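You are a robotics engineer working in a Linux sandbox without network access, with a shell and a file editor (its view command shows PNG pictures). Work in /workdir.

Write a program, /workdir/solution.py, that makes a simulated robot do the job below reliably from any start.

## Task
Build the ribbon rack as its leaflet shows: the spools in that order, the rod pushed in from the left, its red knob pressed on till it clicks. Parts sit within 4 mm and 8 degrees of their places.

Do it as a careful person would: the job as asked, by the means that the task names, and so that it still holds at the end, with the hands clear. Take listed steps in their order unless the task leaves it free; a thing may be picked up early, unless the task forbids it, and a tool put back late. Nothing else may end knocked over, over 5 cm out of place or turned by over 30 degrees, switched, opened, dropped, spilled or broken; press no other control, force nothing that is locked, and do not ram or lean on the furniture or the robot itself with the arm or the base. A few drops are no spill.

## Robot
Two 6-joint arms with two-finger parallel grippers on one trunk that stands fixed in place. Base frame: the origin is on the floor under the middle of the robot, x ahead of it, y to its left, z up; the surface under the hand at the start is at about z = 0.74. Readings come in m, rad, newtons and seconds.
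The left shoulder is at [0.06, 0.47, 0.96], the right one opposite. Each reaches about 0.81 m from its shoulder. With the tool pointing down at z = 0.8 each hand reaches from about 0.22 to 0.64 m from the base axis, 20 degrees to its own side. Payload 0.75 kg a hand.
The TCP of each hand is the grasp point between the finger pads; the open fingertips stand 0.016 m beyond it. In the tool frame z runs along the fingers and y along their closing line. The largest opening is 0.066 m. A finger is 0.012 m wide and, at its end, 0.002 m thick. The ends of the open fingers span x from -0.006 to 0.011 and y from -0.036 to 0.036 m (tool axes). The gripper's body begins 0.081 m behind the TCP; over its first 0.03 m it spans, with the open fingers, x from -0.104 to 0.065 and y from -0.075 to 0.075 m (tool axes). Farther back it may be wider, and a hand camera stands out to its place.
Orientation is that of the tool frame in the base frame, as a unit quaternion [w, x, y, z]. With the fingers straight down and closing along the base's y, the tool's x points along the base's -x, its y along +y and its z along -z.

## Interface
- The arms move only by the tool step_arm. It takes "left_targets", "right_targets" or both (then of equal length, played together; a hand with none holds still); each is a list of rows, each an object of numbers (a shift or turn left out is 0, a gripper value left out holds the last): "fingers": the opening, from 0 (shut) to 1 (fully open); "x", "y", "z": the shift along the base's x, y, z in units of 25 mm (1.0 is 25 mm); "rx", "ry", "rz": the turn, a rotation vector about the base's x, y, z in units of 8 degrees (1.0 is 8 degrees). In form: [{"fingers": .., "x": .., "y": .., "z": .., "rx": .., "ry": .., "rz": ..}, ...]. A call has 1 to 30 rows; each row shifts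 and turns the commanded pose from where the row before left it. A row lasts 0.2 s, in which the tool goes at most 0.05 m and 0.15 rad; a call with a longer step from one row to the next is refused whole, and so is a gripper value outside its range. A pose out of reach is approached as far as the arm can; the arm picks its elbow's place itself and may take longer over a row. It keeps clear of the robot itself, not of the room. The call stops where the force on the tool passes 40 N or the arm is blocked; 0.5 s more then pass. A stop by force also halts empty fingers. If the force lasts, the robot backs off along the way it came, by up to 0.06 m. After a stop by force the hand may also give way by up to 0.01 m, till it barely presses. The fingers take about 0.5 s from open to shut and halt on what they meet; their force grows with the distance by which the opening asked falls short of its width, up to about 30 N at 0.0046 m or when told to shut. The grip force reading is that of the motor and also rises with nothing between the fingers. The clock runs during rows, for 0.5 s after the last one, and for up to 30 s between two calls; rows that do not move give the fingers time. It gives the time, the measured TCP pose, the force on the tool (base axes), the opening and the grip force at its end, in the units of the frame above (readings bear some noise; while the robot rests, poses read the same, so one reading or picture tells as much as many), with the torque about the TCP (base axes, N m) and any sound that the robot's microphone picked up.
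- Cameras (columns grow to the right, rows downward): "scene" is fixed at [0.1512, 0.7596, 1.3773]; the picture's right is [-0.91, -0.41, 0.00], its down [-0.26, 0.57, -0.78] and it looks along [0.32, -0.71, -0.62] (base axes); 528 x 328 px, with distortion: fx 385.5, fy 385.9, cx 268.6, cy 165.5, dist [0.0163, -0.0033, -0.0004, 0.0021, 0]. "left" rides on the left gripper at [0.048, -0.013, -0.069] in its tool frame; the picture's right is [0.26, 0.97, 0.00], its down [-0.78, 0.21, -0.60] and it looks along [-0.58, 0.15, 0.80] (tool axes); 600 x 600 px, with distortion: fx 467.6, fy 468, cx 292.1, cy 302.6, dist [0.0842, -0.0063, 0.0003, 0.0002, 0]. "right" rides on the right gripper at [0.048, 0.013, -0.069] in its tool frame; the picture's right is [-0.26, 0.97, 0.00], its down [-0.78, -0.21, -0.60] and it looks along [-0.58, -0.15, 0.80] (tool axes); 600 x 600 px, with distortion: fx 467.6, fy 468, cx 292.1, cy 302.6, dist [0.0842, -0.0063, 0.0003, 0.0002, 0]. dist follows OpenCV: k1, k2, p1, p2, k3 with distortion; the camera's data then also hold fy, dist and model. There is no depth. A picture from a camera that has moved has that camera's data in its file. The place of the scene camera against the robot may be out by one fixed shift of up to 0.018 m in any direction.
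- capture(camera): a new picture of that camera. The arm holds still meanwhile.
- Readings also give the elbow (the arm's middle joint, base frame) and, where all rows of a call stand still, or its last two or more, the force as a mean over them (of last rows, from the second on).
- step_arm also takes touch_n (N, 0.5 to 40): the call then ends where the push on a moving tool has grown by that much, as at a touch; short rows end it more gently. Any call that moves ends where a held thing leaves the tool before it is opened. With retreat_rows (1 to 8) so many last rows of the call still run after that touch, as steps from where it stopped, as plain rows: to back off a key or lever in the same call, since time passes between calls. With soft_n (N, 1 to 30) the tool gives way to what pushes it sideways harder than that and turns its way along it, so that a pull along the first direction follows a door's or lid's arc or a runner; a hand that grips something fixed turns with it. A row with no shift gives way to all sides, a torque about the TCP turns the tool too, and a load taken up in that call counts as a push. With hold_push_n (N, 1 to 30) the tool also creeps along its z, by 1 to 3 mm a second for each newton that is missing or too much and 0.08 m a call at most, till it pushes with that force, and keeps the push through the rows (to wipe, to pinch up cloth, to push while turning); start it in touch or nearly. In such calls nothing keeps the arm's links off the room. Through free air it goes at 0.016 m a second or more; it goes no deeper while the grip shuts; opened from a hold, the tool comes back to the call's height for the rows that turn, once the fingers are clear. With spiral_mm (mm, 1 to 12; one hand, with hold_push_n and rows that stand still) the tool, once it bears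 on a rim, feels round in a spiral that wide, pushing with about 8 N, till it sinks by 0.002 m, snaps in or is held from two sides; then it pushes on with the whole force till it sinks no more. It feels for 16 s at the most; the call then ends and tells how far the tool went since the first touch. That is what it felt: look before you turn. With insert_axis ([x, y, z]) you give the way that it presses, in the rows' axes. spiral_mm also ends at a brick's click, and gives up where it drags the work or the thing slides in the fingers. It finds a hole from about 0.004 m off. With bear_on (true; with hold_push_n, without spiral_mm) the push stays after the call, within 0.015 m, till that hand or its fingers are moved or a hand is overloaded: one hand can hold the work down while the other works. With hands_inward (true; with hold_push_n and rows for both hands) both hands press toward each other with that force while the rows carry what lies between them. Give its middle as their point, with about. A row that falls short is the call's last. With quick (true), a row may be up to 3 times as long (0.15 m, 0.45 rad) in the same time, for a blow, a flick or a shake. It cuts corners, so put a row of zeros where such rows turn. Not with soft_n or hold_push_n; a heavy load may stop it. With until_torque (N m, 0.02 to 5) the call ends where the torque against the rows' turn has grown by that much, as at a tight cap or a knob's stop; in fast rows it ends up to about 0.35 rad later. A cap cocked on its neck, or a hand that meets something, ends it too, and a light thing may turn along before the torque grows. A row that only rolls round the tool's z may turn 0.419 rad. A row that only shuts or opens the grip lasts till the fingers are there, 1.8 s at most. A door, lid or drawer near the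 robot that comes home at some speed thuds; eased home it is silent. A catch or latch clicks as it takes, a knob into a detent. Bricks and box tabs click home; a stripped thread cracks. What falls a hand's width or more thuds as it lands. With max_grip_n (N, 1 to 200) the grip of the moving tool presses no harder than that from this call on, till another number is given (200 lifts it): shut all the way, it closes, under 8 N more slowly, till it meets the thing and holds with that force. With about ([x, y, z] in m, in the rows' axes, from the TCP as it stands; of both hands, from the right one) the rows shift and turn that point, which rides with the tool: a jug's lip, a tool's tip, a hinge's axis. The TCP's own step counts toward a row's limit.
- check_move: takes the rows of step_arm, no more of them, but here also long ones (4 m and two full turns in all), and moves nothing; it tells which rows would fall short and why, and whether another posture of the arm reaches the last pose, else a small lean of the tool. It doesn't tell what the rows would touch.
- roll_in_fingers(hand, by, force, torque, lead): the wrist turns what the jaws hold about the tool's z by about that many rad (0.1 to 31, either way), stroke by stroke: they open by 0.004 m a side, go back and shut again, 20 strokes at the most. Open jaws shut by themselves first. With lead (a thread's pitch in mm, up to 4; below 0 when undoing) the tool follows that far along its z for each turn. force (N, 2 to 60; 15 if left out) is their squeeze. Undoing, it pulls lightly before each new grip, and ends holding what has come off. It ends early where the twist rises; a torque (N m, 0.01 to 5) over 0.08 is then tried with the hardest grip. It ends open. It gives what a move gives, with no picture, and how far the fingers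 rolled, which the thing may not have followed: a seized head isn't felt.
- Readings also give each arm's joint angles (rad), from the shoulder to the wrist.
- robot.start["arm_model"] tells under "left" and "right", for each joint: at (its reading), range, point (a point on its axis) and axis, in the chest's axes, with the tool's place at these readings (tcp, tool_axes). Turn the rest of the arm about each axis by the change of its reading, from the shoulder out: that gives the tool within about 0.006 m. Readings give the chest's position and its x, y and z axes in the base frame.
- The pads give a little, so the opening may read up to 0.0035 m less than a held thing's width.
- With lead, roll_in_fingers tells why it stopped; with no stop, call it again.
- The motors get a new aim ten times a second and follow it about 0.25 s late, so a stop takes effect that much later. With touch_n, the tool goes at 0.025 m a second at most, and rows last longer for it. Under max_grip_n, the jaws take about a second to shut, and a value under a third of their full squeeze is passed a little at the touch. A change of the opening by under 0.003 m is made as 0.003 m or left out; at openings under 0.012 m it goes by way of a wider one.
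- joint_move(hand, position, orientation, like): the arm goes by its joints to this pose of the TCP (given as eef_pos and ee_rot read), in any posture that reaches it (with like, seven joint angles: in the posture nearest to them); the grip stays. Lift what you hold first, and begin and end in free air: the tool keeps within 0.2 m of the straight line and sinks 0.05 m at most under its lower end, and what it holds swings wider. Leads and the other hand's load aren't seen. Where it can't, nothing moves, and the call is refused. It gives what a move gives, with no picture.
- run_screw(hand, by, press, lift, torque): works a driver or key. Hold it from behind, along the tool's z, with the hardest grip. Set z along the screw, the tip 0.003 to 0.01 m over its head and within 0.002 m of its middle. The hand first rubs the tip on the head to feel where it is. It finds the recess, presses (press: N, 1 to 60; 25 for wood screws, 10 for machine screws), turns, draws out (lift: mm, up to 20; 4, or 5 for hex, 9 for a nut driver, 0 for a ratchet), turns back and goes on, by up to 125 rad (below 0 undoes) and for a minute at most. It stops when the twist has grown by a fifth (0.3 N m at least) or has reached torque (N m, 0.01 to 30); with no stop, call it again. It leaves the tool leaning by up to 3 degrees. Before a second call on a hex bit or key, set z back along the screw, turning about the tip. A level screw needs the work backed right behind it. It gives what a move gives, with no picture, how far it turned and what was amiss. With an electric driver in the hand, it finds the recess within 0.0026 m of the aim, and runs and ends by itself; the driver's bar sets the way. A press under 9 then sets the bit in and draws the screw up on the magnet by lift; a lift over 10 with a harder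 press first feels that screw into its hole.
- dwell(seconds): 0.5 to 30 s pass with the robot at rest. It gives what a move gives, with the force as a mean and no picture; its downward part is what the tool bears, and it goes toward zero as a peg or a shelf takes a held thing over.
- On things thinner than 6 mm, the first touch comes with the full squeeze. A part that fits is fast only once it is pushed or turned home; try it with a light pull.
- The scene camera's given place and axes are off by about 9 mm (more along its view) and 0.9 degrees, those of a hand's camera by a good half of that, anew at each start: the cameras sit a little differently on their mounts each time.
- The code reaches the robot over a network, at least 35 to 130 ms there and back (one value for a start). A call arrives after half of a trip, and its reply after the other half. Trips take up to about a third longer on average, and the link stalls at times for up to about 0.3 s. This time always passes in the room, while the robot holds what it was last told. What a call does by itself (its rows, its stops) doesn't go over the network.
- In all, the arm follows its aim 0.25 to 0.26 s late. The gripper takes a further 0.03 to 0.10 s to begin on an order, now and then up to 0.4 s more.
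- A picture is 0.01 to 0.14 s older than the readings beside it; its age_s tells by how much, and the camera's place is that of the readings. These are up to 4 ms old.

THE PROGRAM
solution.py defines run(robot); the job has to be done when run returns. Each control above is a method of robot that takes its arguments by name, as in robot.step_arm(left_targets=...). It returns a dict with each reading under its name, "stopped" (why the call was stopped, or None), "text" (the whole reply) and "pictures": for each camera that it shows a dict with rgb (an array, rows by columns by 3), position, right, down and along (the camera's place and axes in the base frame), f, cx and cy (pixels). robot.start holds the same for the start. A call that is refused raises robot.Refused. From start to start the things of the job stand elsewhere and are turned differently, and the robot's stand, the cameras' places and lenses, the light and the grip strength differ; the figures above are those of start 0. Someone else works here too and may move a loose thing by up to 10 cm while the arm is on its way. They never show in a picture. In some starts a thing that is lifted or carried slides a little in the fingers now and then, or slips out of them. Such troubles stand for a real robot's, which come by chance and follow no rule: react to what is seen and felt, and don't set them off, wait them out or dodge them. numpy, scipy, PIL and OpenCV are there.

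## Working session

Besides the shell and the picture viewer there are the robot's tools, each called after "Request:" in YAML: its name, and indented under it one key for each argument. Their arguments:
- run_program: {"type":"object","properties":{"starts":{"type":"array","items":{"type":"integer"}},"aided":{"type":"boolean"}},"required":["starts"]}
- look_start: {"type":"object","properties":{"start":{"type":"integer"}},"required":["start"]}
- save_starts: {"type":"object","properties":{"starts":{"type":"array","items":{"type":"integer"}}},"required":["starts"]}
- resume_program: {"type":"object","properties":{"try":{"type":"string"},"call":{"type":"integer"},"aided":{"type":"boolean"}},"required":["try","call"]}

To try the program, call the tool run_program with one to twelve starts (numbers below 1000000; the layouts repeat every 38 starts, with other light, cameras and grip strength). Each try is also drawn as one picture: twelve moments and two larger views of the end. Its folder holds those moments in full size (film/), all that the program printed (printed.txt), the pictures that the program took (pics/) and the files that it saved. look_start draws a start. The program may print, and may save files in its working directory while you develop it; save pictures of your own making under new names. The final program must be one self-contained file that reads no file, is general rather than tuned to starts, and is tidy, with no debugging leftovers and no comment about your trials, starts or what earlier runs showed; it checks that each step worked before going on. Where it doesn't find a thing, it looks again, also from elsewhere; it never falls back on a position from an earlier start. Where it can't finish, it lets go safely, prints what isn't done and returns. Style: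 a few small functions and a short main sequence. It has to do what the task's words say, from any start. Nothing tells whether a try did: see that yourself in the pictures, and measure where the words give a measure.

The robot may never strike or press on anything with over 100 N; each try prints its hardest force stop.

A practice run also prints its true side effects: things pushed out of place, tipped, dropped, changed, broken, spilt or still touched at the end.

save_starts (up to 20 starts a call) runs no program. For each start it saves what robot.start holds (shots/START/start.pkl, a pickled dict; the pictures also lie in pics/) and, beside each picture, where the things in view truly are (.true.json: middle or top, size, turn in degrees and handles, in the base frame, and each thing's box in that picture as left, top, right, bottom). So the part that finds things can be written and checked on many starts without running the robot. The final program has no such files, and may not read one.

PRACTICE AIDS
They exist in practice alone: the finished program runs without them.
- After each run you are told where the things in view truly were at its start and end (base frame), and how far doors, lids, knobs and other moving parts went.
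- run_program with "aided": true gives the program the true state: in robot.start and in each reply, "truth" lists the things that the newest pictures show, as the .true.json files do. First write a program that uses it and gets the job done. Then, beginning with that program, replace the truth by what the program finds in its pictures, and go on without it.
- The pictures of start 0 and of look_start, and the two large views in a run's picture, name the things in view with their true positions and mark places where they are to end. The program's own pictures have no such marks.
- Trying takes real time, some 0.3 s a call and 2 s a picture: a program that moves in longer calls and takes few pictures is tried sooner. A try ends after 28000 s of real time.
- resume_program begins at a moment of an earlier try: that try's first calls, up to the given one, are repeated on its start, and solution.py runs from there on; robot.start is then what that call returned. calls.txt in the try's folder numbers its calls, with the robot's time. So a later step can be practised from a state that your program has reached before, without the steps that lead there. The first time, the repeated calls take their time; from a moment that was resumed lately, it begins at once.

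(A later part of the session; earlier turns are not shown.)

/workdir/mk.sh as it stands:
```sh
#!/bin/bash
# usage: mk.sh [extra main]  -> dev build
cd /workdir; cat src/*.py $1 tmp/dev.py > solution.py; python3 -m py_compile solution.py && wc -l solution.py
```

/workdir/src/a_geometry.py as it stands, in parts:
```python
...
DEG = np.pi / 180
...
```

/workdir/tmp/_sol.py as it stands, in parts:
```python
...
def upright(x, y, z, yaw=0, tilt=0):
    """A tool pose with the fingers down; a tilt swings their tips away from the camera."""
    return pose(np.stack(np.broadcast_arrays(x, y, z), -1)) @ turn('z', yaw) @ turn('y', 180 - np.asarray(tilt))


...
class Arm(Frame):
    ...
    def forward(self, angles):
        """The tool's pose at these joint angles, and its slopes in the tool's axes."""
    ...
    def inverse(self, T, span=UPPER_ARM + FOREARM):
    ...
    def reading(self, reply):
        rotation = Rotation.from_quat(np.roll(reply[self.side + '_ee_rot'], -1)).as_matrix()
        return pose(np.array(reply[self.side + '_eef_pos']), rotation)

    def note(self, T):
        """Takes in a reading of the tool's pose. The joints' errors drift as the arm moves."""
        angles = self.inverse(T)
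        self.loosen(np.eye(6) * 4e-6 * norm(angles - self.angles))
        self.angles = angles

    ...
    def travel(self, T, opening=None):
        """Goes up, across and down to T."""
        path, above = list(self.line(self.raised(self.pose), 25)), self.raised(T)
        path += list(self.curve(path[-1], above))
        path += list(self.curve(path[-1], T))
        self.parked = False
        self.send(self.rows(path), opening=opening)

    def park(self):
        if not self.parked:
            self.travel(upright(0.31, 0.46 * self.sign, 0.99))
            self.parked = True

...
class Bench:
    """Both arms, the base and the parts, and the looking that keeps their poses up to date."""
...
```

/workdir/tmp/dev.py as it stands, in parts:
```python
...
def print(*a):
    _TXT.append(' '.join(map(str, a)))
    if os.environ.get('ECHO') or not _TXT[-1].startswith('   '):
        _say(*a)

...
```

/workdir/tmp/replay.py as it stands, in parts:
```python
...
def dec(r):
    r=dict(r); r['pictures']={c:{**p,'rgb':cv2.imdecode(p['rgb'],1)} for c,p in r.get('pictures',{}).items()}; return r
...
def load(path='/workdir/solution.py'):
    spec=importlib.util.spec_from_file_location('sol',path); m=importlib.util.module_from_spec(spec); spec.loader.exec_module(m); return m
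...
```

```bash
cd /workdir; cat > tmp/st.py <<'EOF'
import sys,pickle,numpy as np
sys.path.insert(0,'/workdir/tmp')
import replay
from scipy.spatial.transform import Rotation
m=replay.load()
L=pickle.load(open(sys.argv[1]+'/log.pkl','rb'))
np.set_printoptions(precision=1,suppress=True,linewidth=200)
class R: start=replay.dec(L[0][2])
b=m.Bench(R)
arms={a.side:a for a in b.arms}
cmd={s:a.reading(R.start) for s,a in arms.items()}
q={s:a.inverse(cmd[s]) for s,a in arms.items()}
u={s:q[s].copy() for s in q}
lo,hi=int(sys.argv[2]),int(sys.argv[3])
for i,(n,kw,r) in enumerate(L):
    if n!='step_arm': continue
    for s,a in arms.items():
        rows=kw.get(s+'_targets')
        if not rows: continue
        for w in rows:
            cmd[s][:3,3]+=0.025*np.array([w.get(k,0) for k in 'xyz'])
            cmd[s][:3,:3]=Rotation.from_rotvec(np.radians(8)*np.array([w.get('r'+k,0) for k in 'xyz'])).as_matrix()@cmd[s][:3,:3]
        un=a.inverse(cmd[s]); qn=a.inverse(a.reading(r))
        if lo<=i<=hi: print(i,s[0],'%2d'%len(rows),'du',(un-u[s])*1e3,'dq',(qn-q[s])*1e3,'u-q',(un-qn)*1e3,'F',np.array(r[s+'_force']))
        u[s],q[s]=un,qn
EOF
python3 tmp/st.py runs/012_start4 20 95; python3 -c "
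import pickle
L=pickle.load(open('/workdir/runs/012_start4/log.pkl','rb'))
print(L[40][0],L[40][2]['text'])"
```

```text
20 r 17 du [ -150.9   -78.4   252.7    32.1  -534.9 -1481.3] dq [ -154.2   -43.1   222.9    52.5  -503.4 -1494.3] u-q [  7.2 -20.2  17.6 -21.7 -32.6  14.4] F [ 6.4  4.8 -2.7]
22 r  6 du [  14.6  118.6   18.7   34.7 -119.2  -33.2] dq [   6.1   87.9   35.1   39.5 -131.2  -43.3] u-q [ 15.8  10.5   1.2 -26.5 -20.6  24.6] F [ 1.2 -0.1  3.7]
24 r  4 du [  5.2  28.2 -28.8  -5.4  -1.7  17.7] dq [  4.2  30.4 -19.7   0.8   3.5   0.3] u-q [ 16.8   8.3  -7.9 -32.7 -25.9  42. ] F [-4.4 -5.4  0.9]
25 r  1 du [  1.5 -18.3  19.8  -2.8  -6.5   8.4] dq [ 1.  -0.8  1.1 -3.  -1.9 11.3] u-q [ 17.3  -9.2  10.8 -32.5 -30.5  39.1] F [ 4.6  2.3 -1.7]
26 r  1 du [  0.4  -1.3   4.8   0.3  -5.  -12.6] dq [ 3.   0.1  7.6 -2.  -6.6  0.3] u-q [ 14.7 -10.7   8.  -30.1 -28.9  26.2] F [ 5.9  3.3 -2.7]
27 r  2 du [ -9.6  -2.1 -16.6   6.    6.2  -4.2] dq [ 0.  -0.1 -5.9 -1.4  6.   0.5] u-q [  5.1 -12.6  -2.7 -22.8 -28.8  21.5] F [-1.2 -0.6 -4.2]
28 r  7 du [ 12.5  69.8  18.1  15.1 -64.5 -11.5] dq [  3.   47.2   9.8  16.9 -64.  -14.5] u-q [ 14.6   9.9   5.7 -24.5 -29.3  24.6] F [ 0.5 -0.6  4. ]
29 r  2 du [  2.5   3.9 -16.7  -4.5   7.6  10.5] dq [ 4.1  4.4 -2.4 -3.7  5.   4.1] u-q [ 13.1   9.4  -8.7 -25.3 -26.7  31. ] F [-3.3 -3.1 -0.1]
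30 r  2 du [ -8.2  -0.3  -0.3   6.2  -6.5 -12.3] dq [-0.7  0.7 -6.4  8.9  4.  -6.3] u-q [  5.6   8.4  -2.6 -28.  -37.2  25. ] F [-6.  -2.5  1.4]
31 r  3 du [ -0.5 -17.   20.  -10.1  -6.   13.6] dq [-1.8  1.2  5.4 -9.3 -9.1  6.3] u-q [  6.9  -9.8  12.  -28.8 -34.1  32.3] F [ 3.4  3.4 -0.5]
32 r  1 du [0. 0. 0. 0. 0. 0.] dq [-1.6  0.1  0.5  3.1  0.4 -3.9] u-q [  8.5  -9.9  11.5 -31.9 -34.5  36.1] F [4.2 3.8 0.5]
33 r  7 du [ -1.7 -67.2 -30.4 -14.3  87.2  19.3] dq [ -1.6 -58.7 -18.5 -18.6  83.4  27.5] u-q [  8.4 -18.4  -0.4 -27.5 -30.7  28. ] F [ 0.1  0.7 -4.8]
34 r 24 du [ 575.2  316.4 -603.7 -270.4  268.7 1472.4] dq [ 578.4  284.4 -592.1 -289.6  229.  1485.3] u-q [  5.1  13.6 -12.1  -8.2   9.   15.1] F [ 0.6 -0.5  2.5]
36 r  7 du [   4.2   69.5   47.7  -13.8 -119.8   25.7] dq [   1.2   71.    50.5  -10.3 -117.9   23.2] u-q [  8.2  12.1 -14.9 -11.7   7.1  17.6] F [1.1 0.1 2.8]
37 r  2 du [  3.2 -25.8   3.9  -3.9  -5.5   2.4] dq [  2.6   1.2   9.1  -6.5 -11.3   6.9] u-q [  8.7 -14.9 -20.1  -9.2  12.9  13.2] F [ 2.6  5.9 -3.6]
38 r  3 du [  0.6  -5.4 -20.4   5.9  10.5 -14. ] dq [  1.4  -3.1 -13.3   4.2  13.5  -1.9] u-q [  7.9 -17.2 -27.2  -7.5   9.9   1.1] F [ 0.9  0.8 -6. ]
39 r  1 du [ -0.8  -2.   20.8  -4.9 -11.4  -2.6] dq [  1.4  -7.2  14.3  -4.  -15.8  -2.7] u-q [  5.7 -12.  -20.7  -8.4  14.3   1.2] F [ 4.3 10.1 -3.7]
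41 r  2 du [ -1.7  29.2 -26.3   2.8  16.7   9.1] dq [  0.2   2.2 -15.7   2.9  20.4  -2.5] u-q [  3.7  14.9 -31.3  -8.5  10.6  12.9] F [-3.  -8.8  0.8]
42 r  3 du [ -8.7   5.9  17.8  -0.5 -12.5   2.7] dq [ -4.3   5.2   5.2  -0.6 -13.3   3.2] u-q [ -0.6  15.6 -18.8  -8.4  11.5  12.4] F [0.1 0.5 3.1]
43 r  2 du [ 9.2  0.4 -0.8  0.2  8.9 -0.6] dq [-0.3 -0.1  4.3  3.3  1.5  0.6] u-q [  8.9  16.1 -23.9 -11.5  18.9  11.2] F [0.6 1.8 1.7]
44 r  2 du [  2.8   0.2 -18.9  -3.6   3.3 -10.3] dq [ 5.2  2.6 -8.9 -8.3 10.7  0.1] u-q [  6.5  13.7 -33.9  -6.8  11.4   0.8] F [-1.8 -6.2  0.5]
45 r  5 du [ -9.3  11.8  21.3   7.3 -29.   10.3] dq [ -1.4   7.    6.4  11.3 -29.3  -7.8] u-q [ -1.4  18.4 -19.  -10.8  11.7  19. ] F [1.3 1.9 6.3]
46 r  1 du [ 1.1 -4.5 -1.4  7.4 -4.2 -8.7] dq [ 0.   0.7 -1.3 -0.2  0.6  1.9] u-q [ -0.4  13.2 -19.1  -3.2   6.9   8.3] F [-0.8 -0.2  6. ]
47 r  1 du [0. 0. 0. 0. 0. 0.] dq [-0.1 -0.4  1.1  3.  -3.3  2.9] u-q [ -0.3  13.6 -20.2  -6.2  10.2   5.4] F [0.  0.  0.2]
48 r  7 du [  9.5 -66.   12.6   4.8  34.2   2. ] dq [  4.  -38.5   8.6   0.9  30.    1.6] u-q [  5.3 -14.  -16.2  -2.3  14.4   5.8] F [ 3.8  9.  -3.3]
49 r  7 du [   8.  -109.7   -9.7    4.6  106.2  -12.1] dq [   5.1 -105.2   -7.6   11.   115.5   -7.2] u-q [  8.2 -18.5 -18.3  -8.6   5.1   0.9] F [-0.3  0.6 -4.3]
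51 r 25 du [-1150.   -888.5   818.8    77.3   266.5  -394.4] dq [-1146.4  -903.    784.     77.    283.5  -402. ] u-q [  4.6  -4.   16.5  -8.4 -11.9   8.5] F [5.4 0.7 1.3]
52 l 22 du [-1099.3   781.4  -632.2    78.6  -305.7  -359.7] dq [-1103.1   763.7  -581.     78.2  -334.9  -367.1] u-q [-14.7  22.  -30.2  24.7   1.7 -23.4] F [-3.7  7.7  0.1]
54 l  7 du [   9.4  104.5   -5.     3.  -104.1   -3.4] dq [  -2.2  106.2   -6.3    6.9 -102.7   -5.7] u-q [ -3.   20.2 -28.9  20.8   0.3 -21.1] F [-4.4  7.9  0.3]
56 l  3 du [  5.6  11.7  18.9  -9.1 -18.8  15.4] dq [  3.3  11.3   4.1  -5.7 -22.5   7.6] u-q [ -0.7  20.6 -14.1  17.3   4.  -13.3] F [ 0.1 -2.4  2.8]
57 l  2 du [ 2.5  0.1  1.5 -1.   8.  -9.8] dq [ 3.7  0.6  6.6 -3.1  4.1 -0.9] u-q [ -1.9  20.1 -19.1  19.5   7.9 -22.2] F [ 1.7 -2.4  2.5]
58 l  2 du [ -8.   -1.2 -18.4   6.2  -0.4  -0.2] dq [ -0.1   2.  -14.2  -0.2  12.3  -2.1] u-q [ -9.8  16.8 -23.4  25.9  -4.8 -20.3] F [-4.7  9.1  2. ]
59 l  2 du [ -1.3 -22.4  24.3   3.6 -17.8  10.4] dq [  0.3  -1.1  13.    2.8 -23.6   9.6] u-q [-11.5  -4.4 -12.1  26.8   1.  -19.6] F [ 4.6 -8.6 -2.9]
60 l  7 du [  8.2  67.4 -24.9   2.7 -31.6 -18.9] dq [  0.7  39.6  -3.    1.8 -36.5  -6.3] u-q [ -3.9  23.4 -34.   27.7   6.  -32.2] F [-4.4  6.8  0.9]
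61 l  3 du [ 0.6  7.7 -5.1  0.5  7.  -2.5] dq [ 0.3  5.3 -1.9  2.1  0.7 -1.1] u-q [ -3.6  25.8 -37.3  26.1  12.2 -33.6] F [-3.3  6.5  2.1]
62 l  1 du [0. 0. 0. 0. 0. 0.] dq [ -0.6   2.8  -5.4   4.8   5.8 -14.9] u-q [ -3.   23.  -31.9  21.4   6.5 -18.7] F [-3.7  7.8  2.1]
63 l  7 du [ -0.6 -71.3 -22.   -5.1  76.6   4.6] dq [  1.5 -40.2 -26.   -9.7  77.5   5.6] u-q [ -5.1  -8.1 -27.9  26.    5.5 -19.8] F [-1.4  0.4 -4.8]
64 l 22 du [ 318.4  189.  -454.4   48.6  333.8 -437.1] dq [ 311.3  159.8 -456.1   61.3  322.3 -441.9] u-q [  2.   21.2 -26.2  13.3  17.  -14.9] F [ 1.7 -1.9  2.3]
66 l  8 du [   3.1   53.7   72.8    7.5 -123.1  -20.1] dq [   1.3   50.4   75.    12.4 -123.8  -28.2] u-q [  3.8  24.5 -28.4   8.4  17.7  -6.8] F [ 1.4 -2.4  3.5]
67 l  2 du [ 1.6  0.8  3.4 -7.6 -2.7 18.2] dq [ 2.9  4.6 -0.9 -7.1  4.   7.6] u-q [  2.6  20.7 -24.1   7.9  11.1   3.8] F [-1.2  0.4  2.3]
68 l  2 du [ -7.9 -27.2   6.4   5.9  -7.6   1.2] dq [ -0.4  -0.9   9.6   1.9 -13.2   7.7] u-q [ -4.9  -5.5 -27.3  12.   16.8  -2.8] F [ 8.2 -9.1 -2.2]
69 l  2 du [ -0.6  -3.  -19.3   0.   11.1 -15.2] dq [ -0.2  -0.7 -10.    5.6  17.1  -8.9] u-q [ -5.3  -7.8 -36.7   6.3  10.8  -9.1] F [-0.7  1.4 -4.1]
71 l  2 du [ -4.2  -7.3  28.7   7.4 -28.7  -9.9] dq [ -4.3  -7.   16.1   7.7 -29.2 -13.5] u-q [ -5.2  -8.1 -24.    6.   11.2  -5.5] F [10.  -9.  -2.1]
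72 l  9 du [  0.   55.4  12.9   4.  -42.7  -5.2] dq [  0.4  23.7  19.5  -0.  -45.8  -4.8] u-q [ -5.6  23.7 -30.6  10.1  14.4  -5.9] F [ 1.9 -1.5  2.6]
73 l  1 du [ 0.3 -8.4  3.9 -4.2 -1.6  0.5] dq [ 0.   0.3  0.1  0.  -0.4 -0.1] u-q [ -5.2  14.9 -26.9   5.9  13.2  -5.3] F [ 0.4 -0.4  0.6]
74 l  1 du [0. 0. 0. 0. 0. 0.] dq [-0.  -1.   2.  -3.1 -1.2  1.2] u-q [ -5.2  15.9 -28.8   9.   14.5  -6.6] F [0.7 0.1 1.4]
75 l  7 du [ -5.1 -63.    8.3  -8.7  37.   11.4] dq [ -3.  -41.8  11.5  -8.7  35.3   8.3] u-q [ -7.3  -5.3 -32.1   9.1  16.1  -3.5] F [ 4.4 -4.8 -3.6]
76 l  7 du [-13.5 -93.6 -29.5  -6.1 110.3   4.7] dq [-14.2 -89.8 -25.7   0.7 109.5  -0.2] u-q [ -6.5  -9.1 -35.8   2.4  16.9   1.3] F [-0.6  0.5 -5. ]
78 l 21 du [ 794.  -971.5 1014.7 -135.4  115.   829.1] dq [ 802.8 -982.5  959.  -156.4  153.8  849.7] u-q [-15.4   1.9  19.9  23.3 -21.9 -19.3] F [ 6.  -1.4  1.3]
79 r 13 du [ 609.2  540.2 -361.1  108.6   66.1  322.8] dq [ 605.7  519.1 -329.   105.2   53.2  321.5] u-q [  8.1  17.1 -15.6  -5.    1.    9.8] F [-5.6 -5.4  0.2]
81 r 11 du [  -3.   -85.8  235.5 -241.4 -516.5  416.8] dq [   0.3  -70.7  223.4 -240.7 -510.4  406.8] u-q [ 4.8  2.  -3.5 -5.7 -5.1 19.8] F [ 5.8  3.7 -1.1]
83 r  7 du [ -18.3  128.2   23.8  -23.5 -142.4   30.7] dq [ -11.9  109.1   32.6  -25.1 -155.    37.9] u-q [ -1.6  21.1 -12.3  -4.    7.5  12.7] F [1.9 0.9 2.8]
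85 r  3 du [ -2.6  21.9 -21.3   7.3  -2.7 -21.1] dq [ -0.6  23.2 -12.8   4.3   2.4  -5.4] u-q [ -3.6  19.8 -20.8  -1.    2.4  -3.1] F [-5.9 -3.2  1.2]
86 r  2 du [ -2.1 -15.5  20.3  -0.2  -6.3  -6.5] dq [ -1.9  -0.2   9.2   1.3  -5.3 -10.1] u-q [-3.9  4.5 -9.7 -2.6  1.4  0.6] F [ 4.1  4.1 -2.3]
87 r  2 du [ -0.5  -1.4 -17.   -4.1  -0.2  12.2] dq [-0.3 -0.3 -4.8 -9.9  0.7 10.5] u-q [ -4.    3.3 -21.9   3.2   0.5   2.3] F [-0.3  0.8 -4. ]
88 r  2 du [  0.1  -0.1  15.4  11.8  -1.5 -16.4] dq [  0.5  -0.1   5.   12.4  -7.5 -11.8] u-q [ -4.4   3.4 -11.5   2.5   6.6  -2.3] F [ 5.2  4.5 -2. ]
89 r  7 du [ -6.9  73.5  -1.5 -17.8 -54.9  22.3] dq [-10.7  55.8   1.4  -8.9 -49.2   3.1] u-q [ -0.6  21.  -14.4  -6.4   0.9  16.9] F [-1.  -0.7  2.8]
90 r  2 du [10.6  2.3 -0.7 -6.1 -7.1 10.4] dq [ 2.4  4.3 -0.1 -1.4 -3.8  5.8] u-q [  7.6  19.1 -15.1 -11.2  -2.4  21.5] F [-2.4 -2.7  1.5]
91 r  2 du [  1.5 -17.   -0.1  -5.1  -3.7   5. ] dq [  3.2  -1.5   1.4 -12.   -9.4  16.8] u-q [  5.8   3.6 -16.5  -4.4   3.3   9.8] F [ 3.6  1.1 -3.3]
92 r  2 du [ -8.4  -0.7 -15.8  10.1  10.2 -21.1] dq [ 0.3  0.1 -6.6 -0.4  4.6 -6. ] u-q [ -2.8   2.8 -25.7   6.1   8.9  -5.3] F [-1.1 -0.4 -5.1]
93 r  1 du [0. 0. 0. 0. 0. 0.] dq [ 0.3 -0.9 -5.8  5.8  9.5 -4.9] u-q [ -3.1   3.7 -20.    0.3  -0.6  -0.4] F [-2.3 -1.2 -0.1]
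94 r  7 du [  0.3 -71.  -27.   22.5  99.6 -26.9] dq [ -2.  -65.8 -25.8  17.5  94.8 -20.3] u-q [ -0.8  -1.6 -21.1   5.3   4.2  -7.1] F [-0.3  0.8 -4.6]
95 r 21 du [ 181.   456.  -884.9   14.3  452.8   75.8] dq [ 178.   440.5 -890.6   24.   444.4   57.2] u-q [  2.3  14.  -15.5  -4.4  12.6  11.6] F [0.9 0.5 2.2]
capture taken
```

```bash
cd /workdir; cat > tmp/main_exp.py <<'EOF'


def raw(arm, dus, **kw):
    rows = []
    for du in dus:
        before, arm.aim = arm.forward(arm.aim)[0], arm.aim + du
        after = arm.forward(arm.aim)[0]
        rotation = Rotation.from_matrix(after[:3, :3] @ before[:3, :3].T).as_rotvec()
        steps = np.r_[(after - before)[:3, 3] / 0.025, rotation / (8 * DEG)]
        rows.append(dict(zip(('x', 'y', 'z', 'rx', 'ry', 'rz'), steps.tolist())))
    reply = arm.robot.step_arm(**{arm.side + '_targets': rows}, **kw)
    arm.note(arm.reading(reply))
    REC.append((TAG[0], arm.side, arm.aim.copy(), arm.angles.copy(), np.array(reply[arm.side + '_joint angles']), np.r_[reply[arm.side + '_force'], reply[arm.side + '_ft_torque']], reply['clock'], reply['stopped']))
    return reply

REC, TAG = [], ['']


def run(robot):
    bench = Bench(robot)
    arm = bench.right
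    bench.left.park()
    arm.travel(upright(0.45, -0.05, 0.90, 0, 10))
    E = np.eye(6) * 1e-3
    for j, step in enumerate([2, 4, 3, 3, 3, 4]):
        TAG[0] = f'loop{j}'
        for sign, n in ((1, 10), (-1, 12), (1, 12)):
            for _ in range(n):
                raw(arm, [E[j] * step * sign])
    for j in range(6):
        TAG[0] = f'time{j}'
        for sign in (1, -1):
            raw(arm, [E[j] * 50 * sign])
            for _ in range(3):
                raw(arm, [np.zeros(6)])
    pickle.dump(REC, open('rec.pkl', 'wb'))
EOF
./mk.sh tmp/main_exp.py; python3 -c "
import pickle
L=pickle.load(open('/workdir/runs/012_start4/log.pkl','rb'))
print({k:v for k,v in L[41][2].items() if k not in ('truth','pictures')})"
```

```text
1320 solution.py
{'stopped': None, 'text': "clock: 104.3\nleft_eef_pos: [0.2971, 0.4574, 0.9889]\nleft_ee_rot: [-0.013, 0.003, 1.0, -0.015]\nleft_force: [1.3, -0.1, 0.7]\nleft_ft_torque: [0.01, 0.02, -0.05]\nleft_opening: 0.066\nleft_grasp_force: 0.1\nleft_joint angles: [0.028, -0.354, 0.0, 2.173, 0.031, 1.349, 0.012]\nleft_elbow: [0.0121, 0.4708, 1.2619]\nright_eef_pos: [0.2761, 0.0184, 0.8186]\nright_ee_rot: [0.079, -0.394, 0.915, 0.029]\nright_force: [-3.0, -8.8, 0.8]\nright_ft_torque: [0.05, -0.09, 0.01]\nright_opening: 0.0551\nright_grasp_force: 28.3\nright_joint angles: [1.18, 0.691, 0.0, 1.358, -0.084, 0.942, 0.408]\nright_elbow: [0.1499, -0.251, 1.1531]\nright joints allow a turn about the tool's z of: [2.618, -3.491]\nchest position: [0.0, 0.0001, 0.9601]\nchest axes: [[1.0, 0.0, 0.0], [0.0, 1.0, 0.0], [0.0, 0.0, 1.0]]", 'clock': 104.3, 'left_eef_pos': [0.2971, 0.4574, 0.9889], 'left_ee_rot': [-0.013, 0.003, 1.0, -0.015], 'left_force': [1.3, -0.1, 0.7], 'left_ft_torque': [0.01, 0.02, -0.05], 'left_opening': 0.066, 'left_grasp_force':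 0.1, 'left_joint angles': [0.028, -0.354, 0.0, 2.173, 0.031, 1.349, 0.012], 'left_elbow': [0.0121, 0.4708, 1.2619], 'right_eef_pos': [0.2761, 0.0184, 0.8186], 'right_ee_rot': [0.079, -0.394, 0.915, 0.029], 'right_force': [-3.0, -8.8, 0.8], 'right_ft_torque': [0.05, -0.09, 0.01], 'right_opening': 0.0551, 'right_grasp_force': 28.3, 'right_joint angles': [1.18, 0.691, 0.0, 1.358, -0.084, 0.942, 0.408], 'right_elbow': [0.1499, -0.251, 1.1531], "right joints allow a turn about the tool's z of": [2.618, -3.491], 'chest position': [0.0, 0.0001, 0.9601], 'chest axes': [[1.0, 0.0, 0.0], [0.0, 1.0, 0.0], [0.0, 0.0, 1.0]]}
```

Request:
run_program:
  starts: [4]
  aided: true

```text
start 4: the program ran to its end; ended at 203 s after 254 calls; force stops 0; side effects: none; picture: runs/013_start4/film.png
truly, at the start (base frame, m): end plate middle [0.36, -0.213, 0.779], turned -92.0 degrees; end plate middle [0.358, -0.261, 0.779], turned -92.0 degrees; measuring bar middle [0.313, -0.019, 0.749], turned -114.0 degrees; ribbon spool middle [0.493, -0.257, 0.771], turned -170.0 degrees; ribbon spool middle [0.48, -0.186, 0.771], turned -170.0 degrees; ribbon spool middle [0.499, -0.292, 0.771], turned -170.0 degrees; ribbon spool middle [0.487, -0.221, 0.771], turned -170.0 degrees; ribbon rod middle [0.281, 0.213, 0.748], turned 76.0 degrees; rod knob middle [0.401, 0.202, 0.751], turned 170.0 degrees; slotted holder middle [0.378, -0.237, 0.75], turned -92.0 degrees; card reel holder middle [0.49, -0.239, 0.751], turned -80.0 degrees; ribbon rack base middle [0.443, -0.005, 0.762], turned -90.0 degrees; spool pin middle [0.335, 0.39, 0.781], turned 0.0 degrees
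truly, at the end (base frame, m): end plate middle [0.36, -0.213, 0.779], turned -92.0 degrees; end plate middle [0.358, -0.261, 0.779], turned -92.0 degrees; measuring bar middle [0.313, -0.019, 0.749], turned -114.0 degrees; ribbon spool middle [0.493, -0.257, 0.771], turned -170.0 degrees; ribbon spool middle [0.48, -0.186, 0.771], turned -170.0 degrees; ribbon spool middle [0.499, -0.292, 0.771], turned -170.0 degrees; ribbon spool middle [0.487, -0.221, 0.771], turned -170.0 degrees; ribbon rod middle [0.281, 0.213, 0.748], turned 76.0 degrees; rod knob middle [0.401, 0.202, 0.751], turned 170.0 degrees; ribbon rack base middle [0.443, -0.005, 0.762], turned -90.0 degrees; spool pin middle [0.335, 0.43, 0.781], turned 0.0 degrees; spool pin middle [0.335, 0.39, 0.781], turned 0.0 degrees; slotted holder middle [0.378, -0.237, 0.75], turned -92.0 degrees; card reel holder middle [0.49, -0.239, 0.751], turned -80.0 degrees; pin holder middle [0.335, 0.43, 0.751], turned -90.0 degrees; cone holder middle [0.445, 0.385, 0.76], turned 0.0 degrees
calls 255 clock 202.9 real 208 cpu 2
```

```bash
cd /workdir; python3 - <<'EOF'
import pickle,numpy as np
np.set_printoptions(precision=1,suppress=True,linewidth=200)
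R=pickle.load(open('runs/013_start4/rec.pkl','rb'))
u0,q0=R[0][2],R[0][4][[0,1,3,4,5,6]]
for j in range(6):
    rs=[r for r in R if r[0]==f'loop{j}']
    print(j,'u',np.round([(r[2]-rs[0][2])[j]*1e3 for r in rs]).astype(int))
    print(j,'q',np.round([(r[4]-rs[0][4])[[0,1,3,4,5,6]][j]*1e3 for r in rs]).astype(int))
    print('   others range',np.ptp([r[4][[0,1,3,4,5,6]] for r in rs],axis=0)*1e3)
for j in range(6):
    i=[k for k,r in enumerate(R) if r[0]==f'time{j}']
    for k in i:
        print(j,(R[k][2]-R[k-1][2])[j]*1e3,(R[k][4]-R[k-1][4])[[0,1,3,4,5,6]]*1e3,round(R[k][6]-R[k-1][6],1))
EOF
```

```text
0 u [ 0  2  4  6  8 10 12 14 16 18 16 14 12 10  8  6  4  2  0 -2 -4 -6 -4 -2  0  2  4  6  8 10 12 14 16 18]
0 q [ 0  0  6  7  9  9 13 14 16 21 21 21 21 21 18 16 14 14 13 13  9  6  6  6  6  6  6  7 11 13 14 16 18 21]
   others range [21. 10. 12.  7. 16. 10.]
1 u [  0   4   8  12  16  20  24  28  32  36  32  28  24  20  16  12   8   4   0  -4  -8 -12  -8  -4   0   4   8  12  16  20  24  28  32  36]
1 q [ 0  2  7 13 14 18 21 25 28 37 37 37 37 37 37 37 35 35 28 28 25 21 18 18 18 18 18 18 18 23 27 27 27 34]
   others range [ 2. 37. 18.  0. 21.  2.]
2 u [ 0  3  6  9 12 15 18 21 24 27 24 21 18 15 12  9  6  3  0 -3 -6 -9 -6 -3  0  3  6  9 12 15 18 21 24 27]
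2 q [ 0  2  2  2 14 14 16 16 26 33 33 31 23 19 19 12 12 10  3  3  2 -4 -4 -4  3  3  7  7 17 21 24 24 24 31]
   others range [ 2.  5. 37.  5. 18.  0.]
3 u [ 0  3  6  9 12 15 18 21 24 27 24 21 18 15 12  9  6  3  0 -3 -6 -9 -6 -3  0  3  6  9 12 15 18 21 24 27]
3 q [ 0  7  7 13 13 20 20 20 32 30 30 30 27 27 18 18 18  9  9  6  6 -5  0  2  2  7  7 14 14 20 20 20 32 32]
   others range [ 0.  1.  5. 37. 14.  0.]
4 u [ 0  3  6  9 12 15 18 21 24 27 24 21 18 15 12  9  6  3  0 -3 -6 -9 -6 -3  0  3  6  9 12 15 18 21 24 27]
4 q [ 0  0  2  5  7 14 14 26 26 21 21 26 25 23 21 21 11 11 14 -2 -2  0  0 -2 -2 -2 18 16 16 16 16 16 18 21]
   others range [ 2.  0. 19.  0. 28.  0.]
5 u [  0   4   8  12  16  20  24  28  32  36  32  28  24  20  16  12   8   4   0  -4  -8 -12  -8  -4   0   4   8  12  16  20  24  28  32  36]
5 q [ 0  5  9  9  9 21 21 21 32 33 33 33 33 33 30 30 19 19 19  5  4  4  4  4  4  5  5  9  9 23 23 26 30 30]
   others range [ 0.  0.  7.  7. 12. 33.]
0 50.00000000000004 [52. -1.  0.  0. -4. 14.] 0.7
0 0.0 [0. 0. 0. 0. 0. 0.] 0.8
0 0.0 [0. 0. 0. 0. 0. 0.] 0.8
0 0.0 [0. 0. 0. 0. 0. 0.] 0.7
0 -50.00000000000004 [-56.   1. -16.   0.  14.   0.] 0.9
0 0.0 [ 0.  2. -2.  0.  0.  0.] 0.8
0 0.0 [0. 0. 0. 0. 0. 0.] 0.8
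0 0.0 [0. 0. 0. 0. 0. 0.] 0.7
1 50.00000000000004 [  0.  38.   6.   0. -15.   0.] 0.8
1 0.0 [0. 0. 0. 0. 0. 0.] 0.8
1 0.0 [0. 0. 0. 0. 0. 0.] 0.7
1 0.0 [0. 0. 1. 0. 0. 0.] 0.8
1 -50.00000000000004 [  0. -21.   0.   0.   3.   0.] 0.7
1 0.0 [ 0. -1.  2.  0.  0.  0.] 0.8
1 0.0 [0. 0. 0. 0. 0. 0.] 0.8
1 0.0 [0. 0. 0. 0. 0. 0.] 0.7
2 50.00000000000004 [ 0. -2. 44.  0.  4.  0.] 0.8
2 0.0 [0. 0. 0. 0. 5. 0.] 0.8
2 0.0 [2. 0. 0. 0. 0. 0.] 0.7
2 0.0 [0. 0. 0. 0. 0. 0.] 0.8
2 -50.00000000000004 [ -2.   0. -35.   2.  -2.  -2.] 0.8
2 0.0 [ 0.  0. -4.  0.  2.  0.] 0.7
2 0.0 [2. 0. 0. 0. 0. 0.] 0.8
2 0.0 [ 0. -2. -2.  0.  0.  0.] 0.7
3 50.0 [ 0.  0.  0. 43. -4.  0.] 0.8
3 0.0 [0. 0. 0. 2. 0. 0.] 0.8
3 0.0 [0. 0. 0. 0. 0. 0.] 0.7
3 0.0 [0. 0. 0. 0. 0. 0.] 0.8
3 -50.0 [  0.   0.  -5. -38.   7.   0.] 0.8
3 0.0 [ 0. -1. -1. -2.  0.  0.] 0.7
3 0.0 [0. 0. 0. 0. 0. 0.] 0.8
3 0.0 [0. 0. 0. 0. 0. 0.] 0.7
4 50.00000000000004 [ 0.  0.  0. -4. 47.  0.] 0.8
4 0.0 [0. 0. 0. 0. 2. 0.] 0.8
4 0.0 [0. 0. 0. 0. 0. 0.] 0.7
4 0.0 [0. 0. 0. 0. 0. 0.] 0.8
4 -50.00000000000004 [  0.  -2.   5.   0. -56.   0.] 0.7
4 0.0 [ 0.  0.  1.  0. -1.  0.] 0.8
4 0.0 [0. 0. 0. 0. 0. 0.] 0.8
4 0.0 [ 0. -2.  0.  0.  0.  0.] 0.7
5 50.00000000000004 [ 0.  0.  0. -5.  1. 44.] 0.8
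5 0.0 [0. 0. 0. 0. 2. 1.] 0.8
5 0.0 [0. 0. 0. 0. 0. 0.] 0.7
5 0.0 [0. 0. 0. 0. 0. 0.] 0.8
5 -50.00000000000004 [  0.   0.   0.   0.  -2. -36.] 0.7
5 0.0 [ 0.  0.  0.  0. -1.  0.] 0.8
5 0.0 [0. 0. 0. 0. 0. 0.] 0.8
5 0.0 [ 0. -2.  0.  0.  0.  0.] 0.7
```

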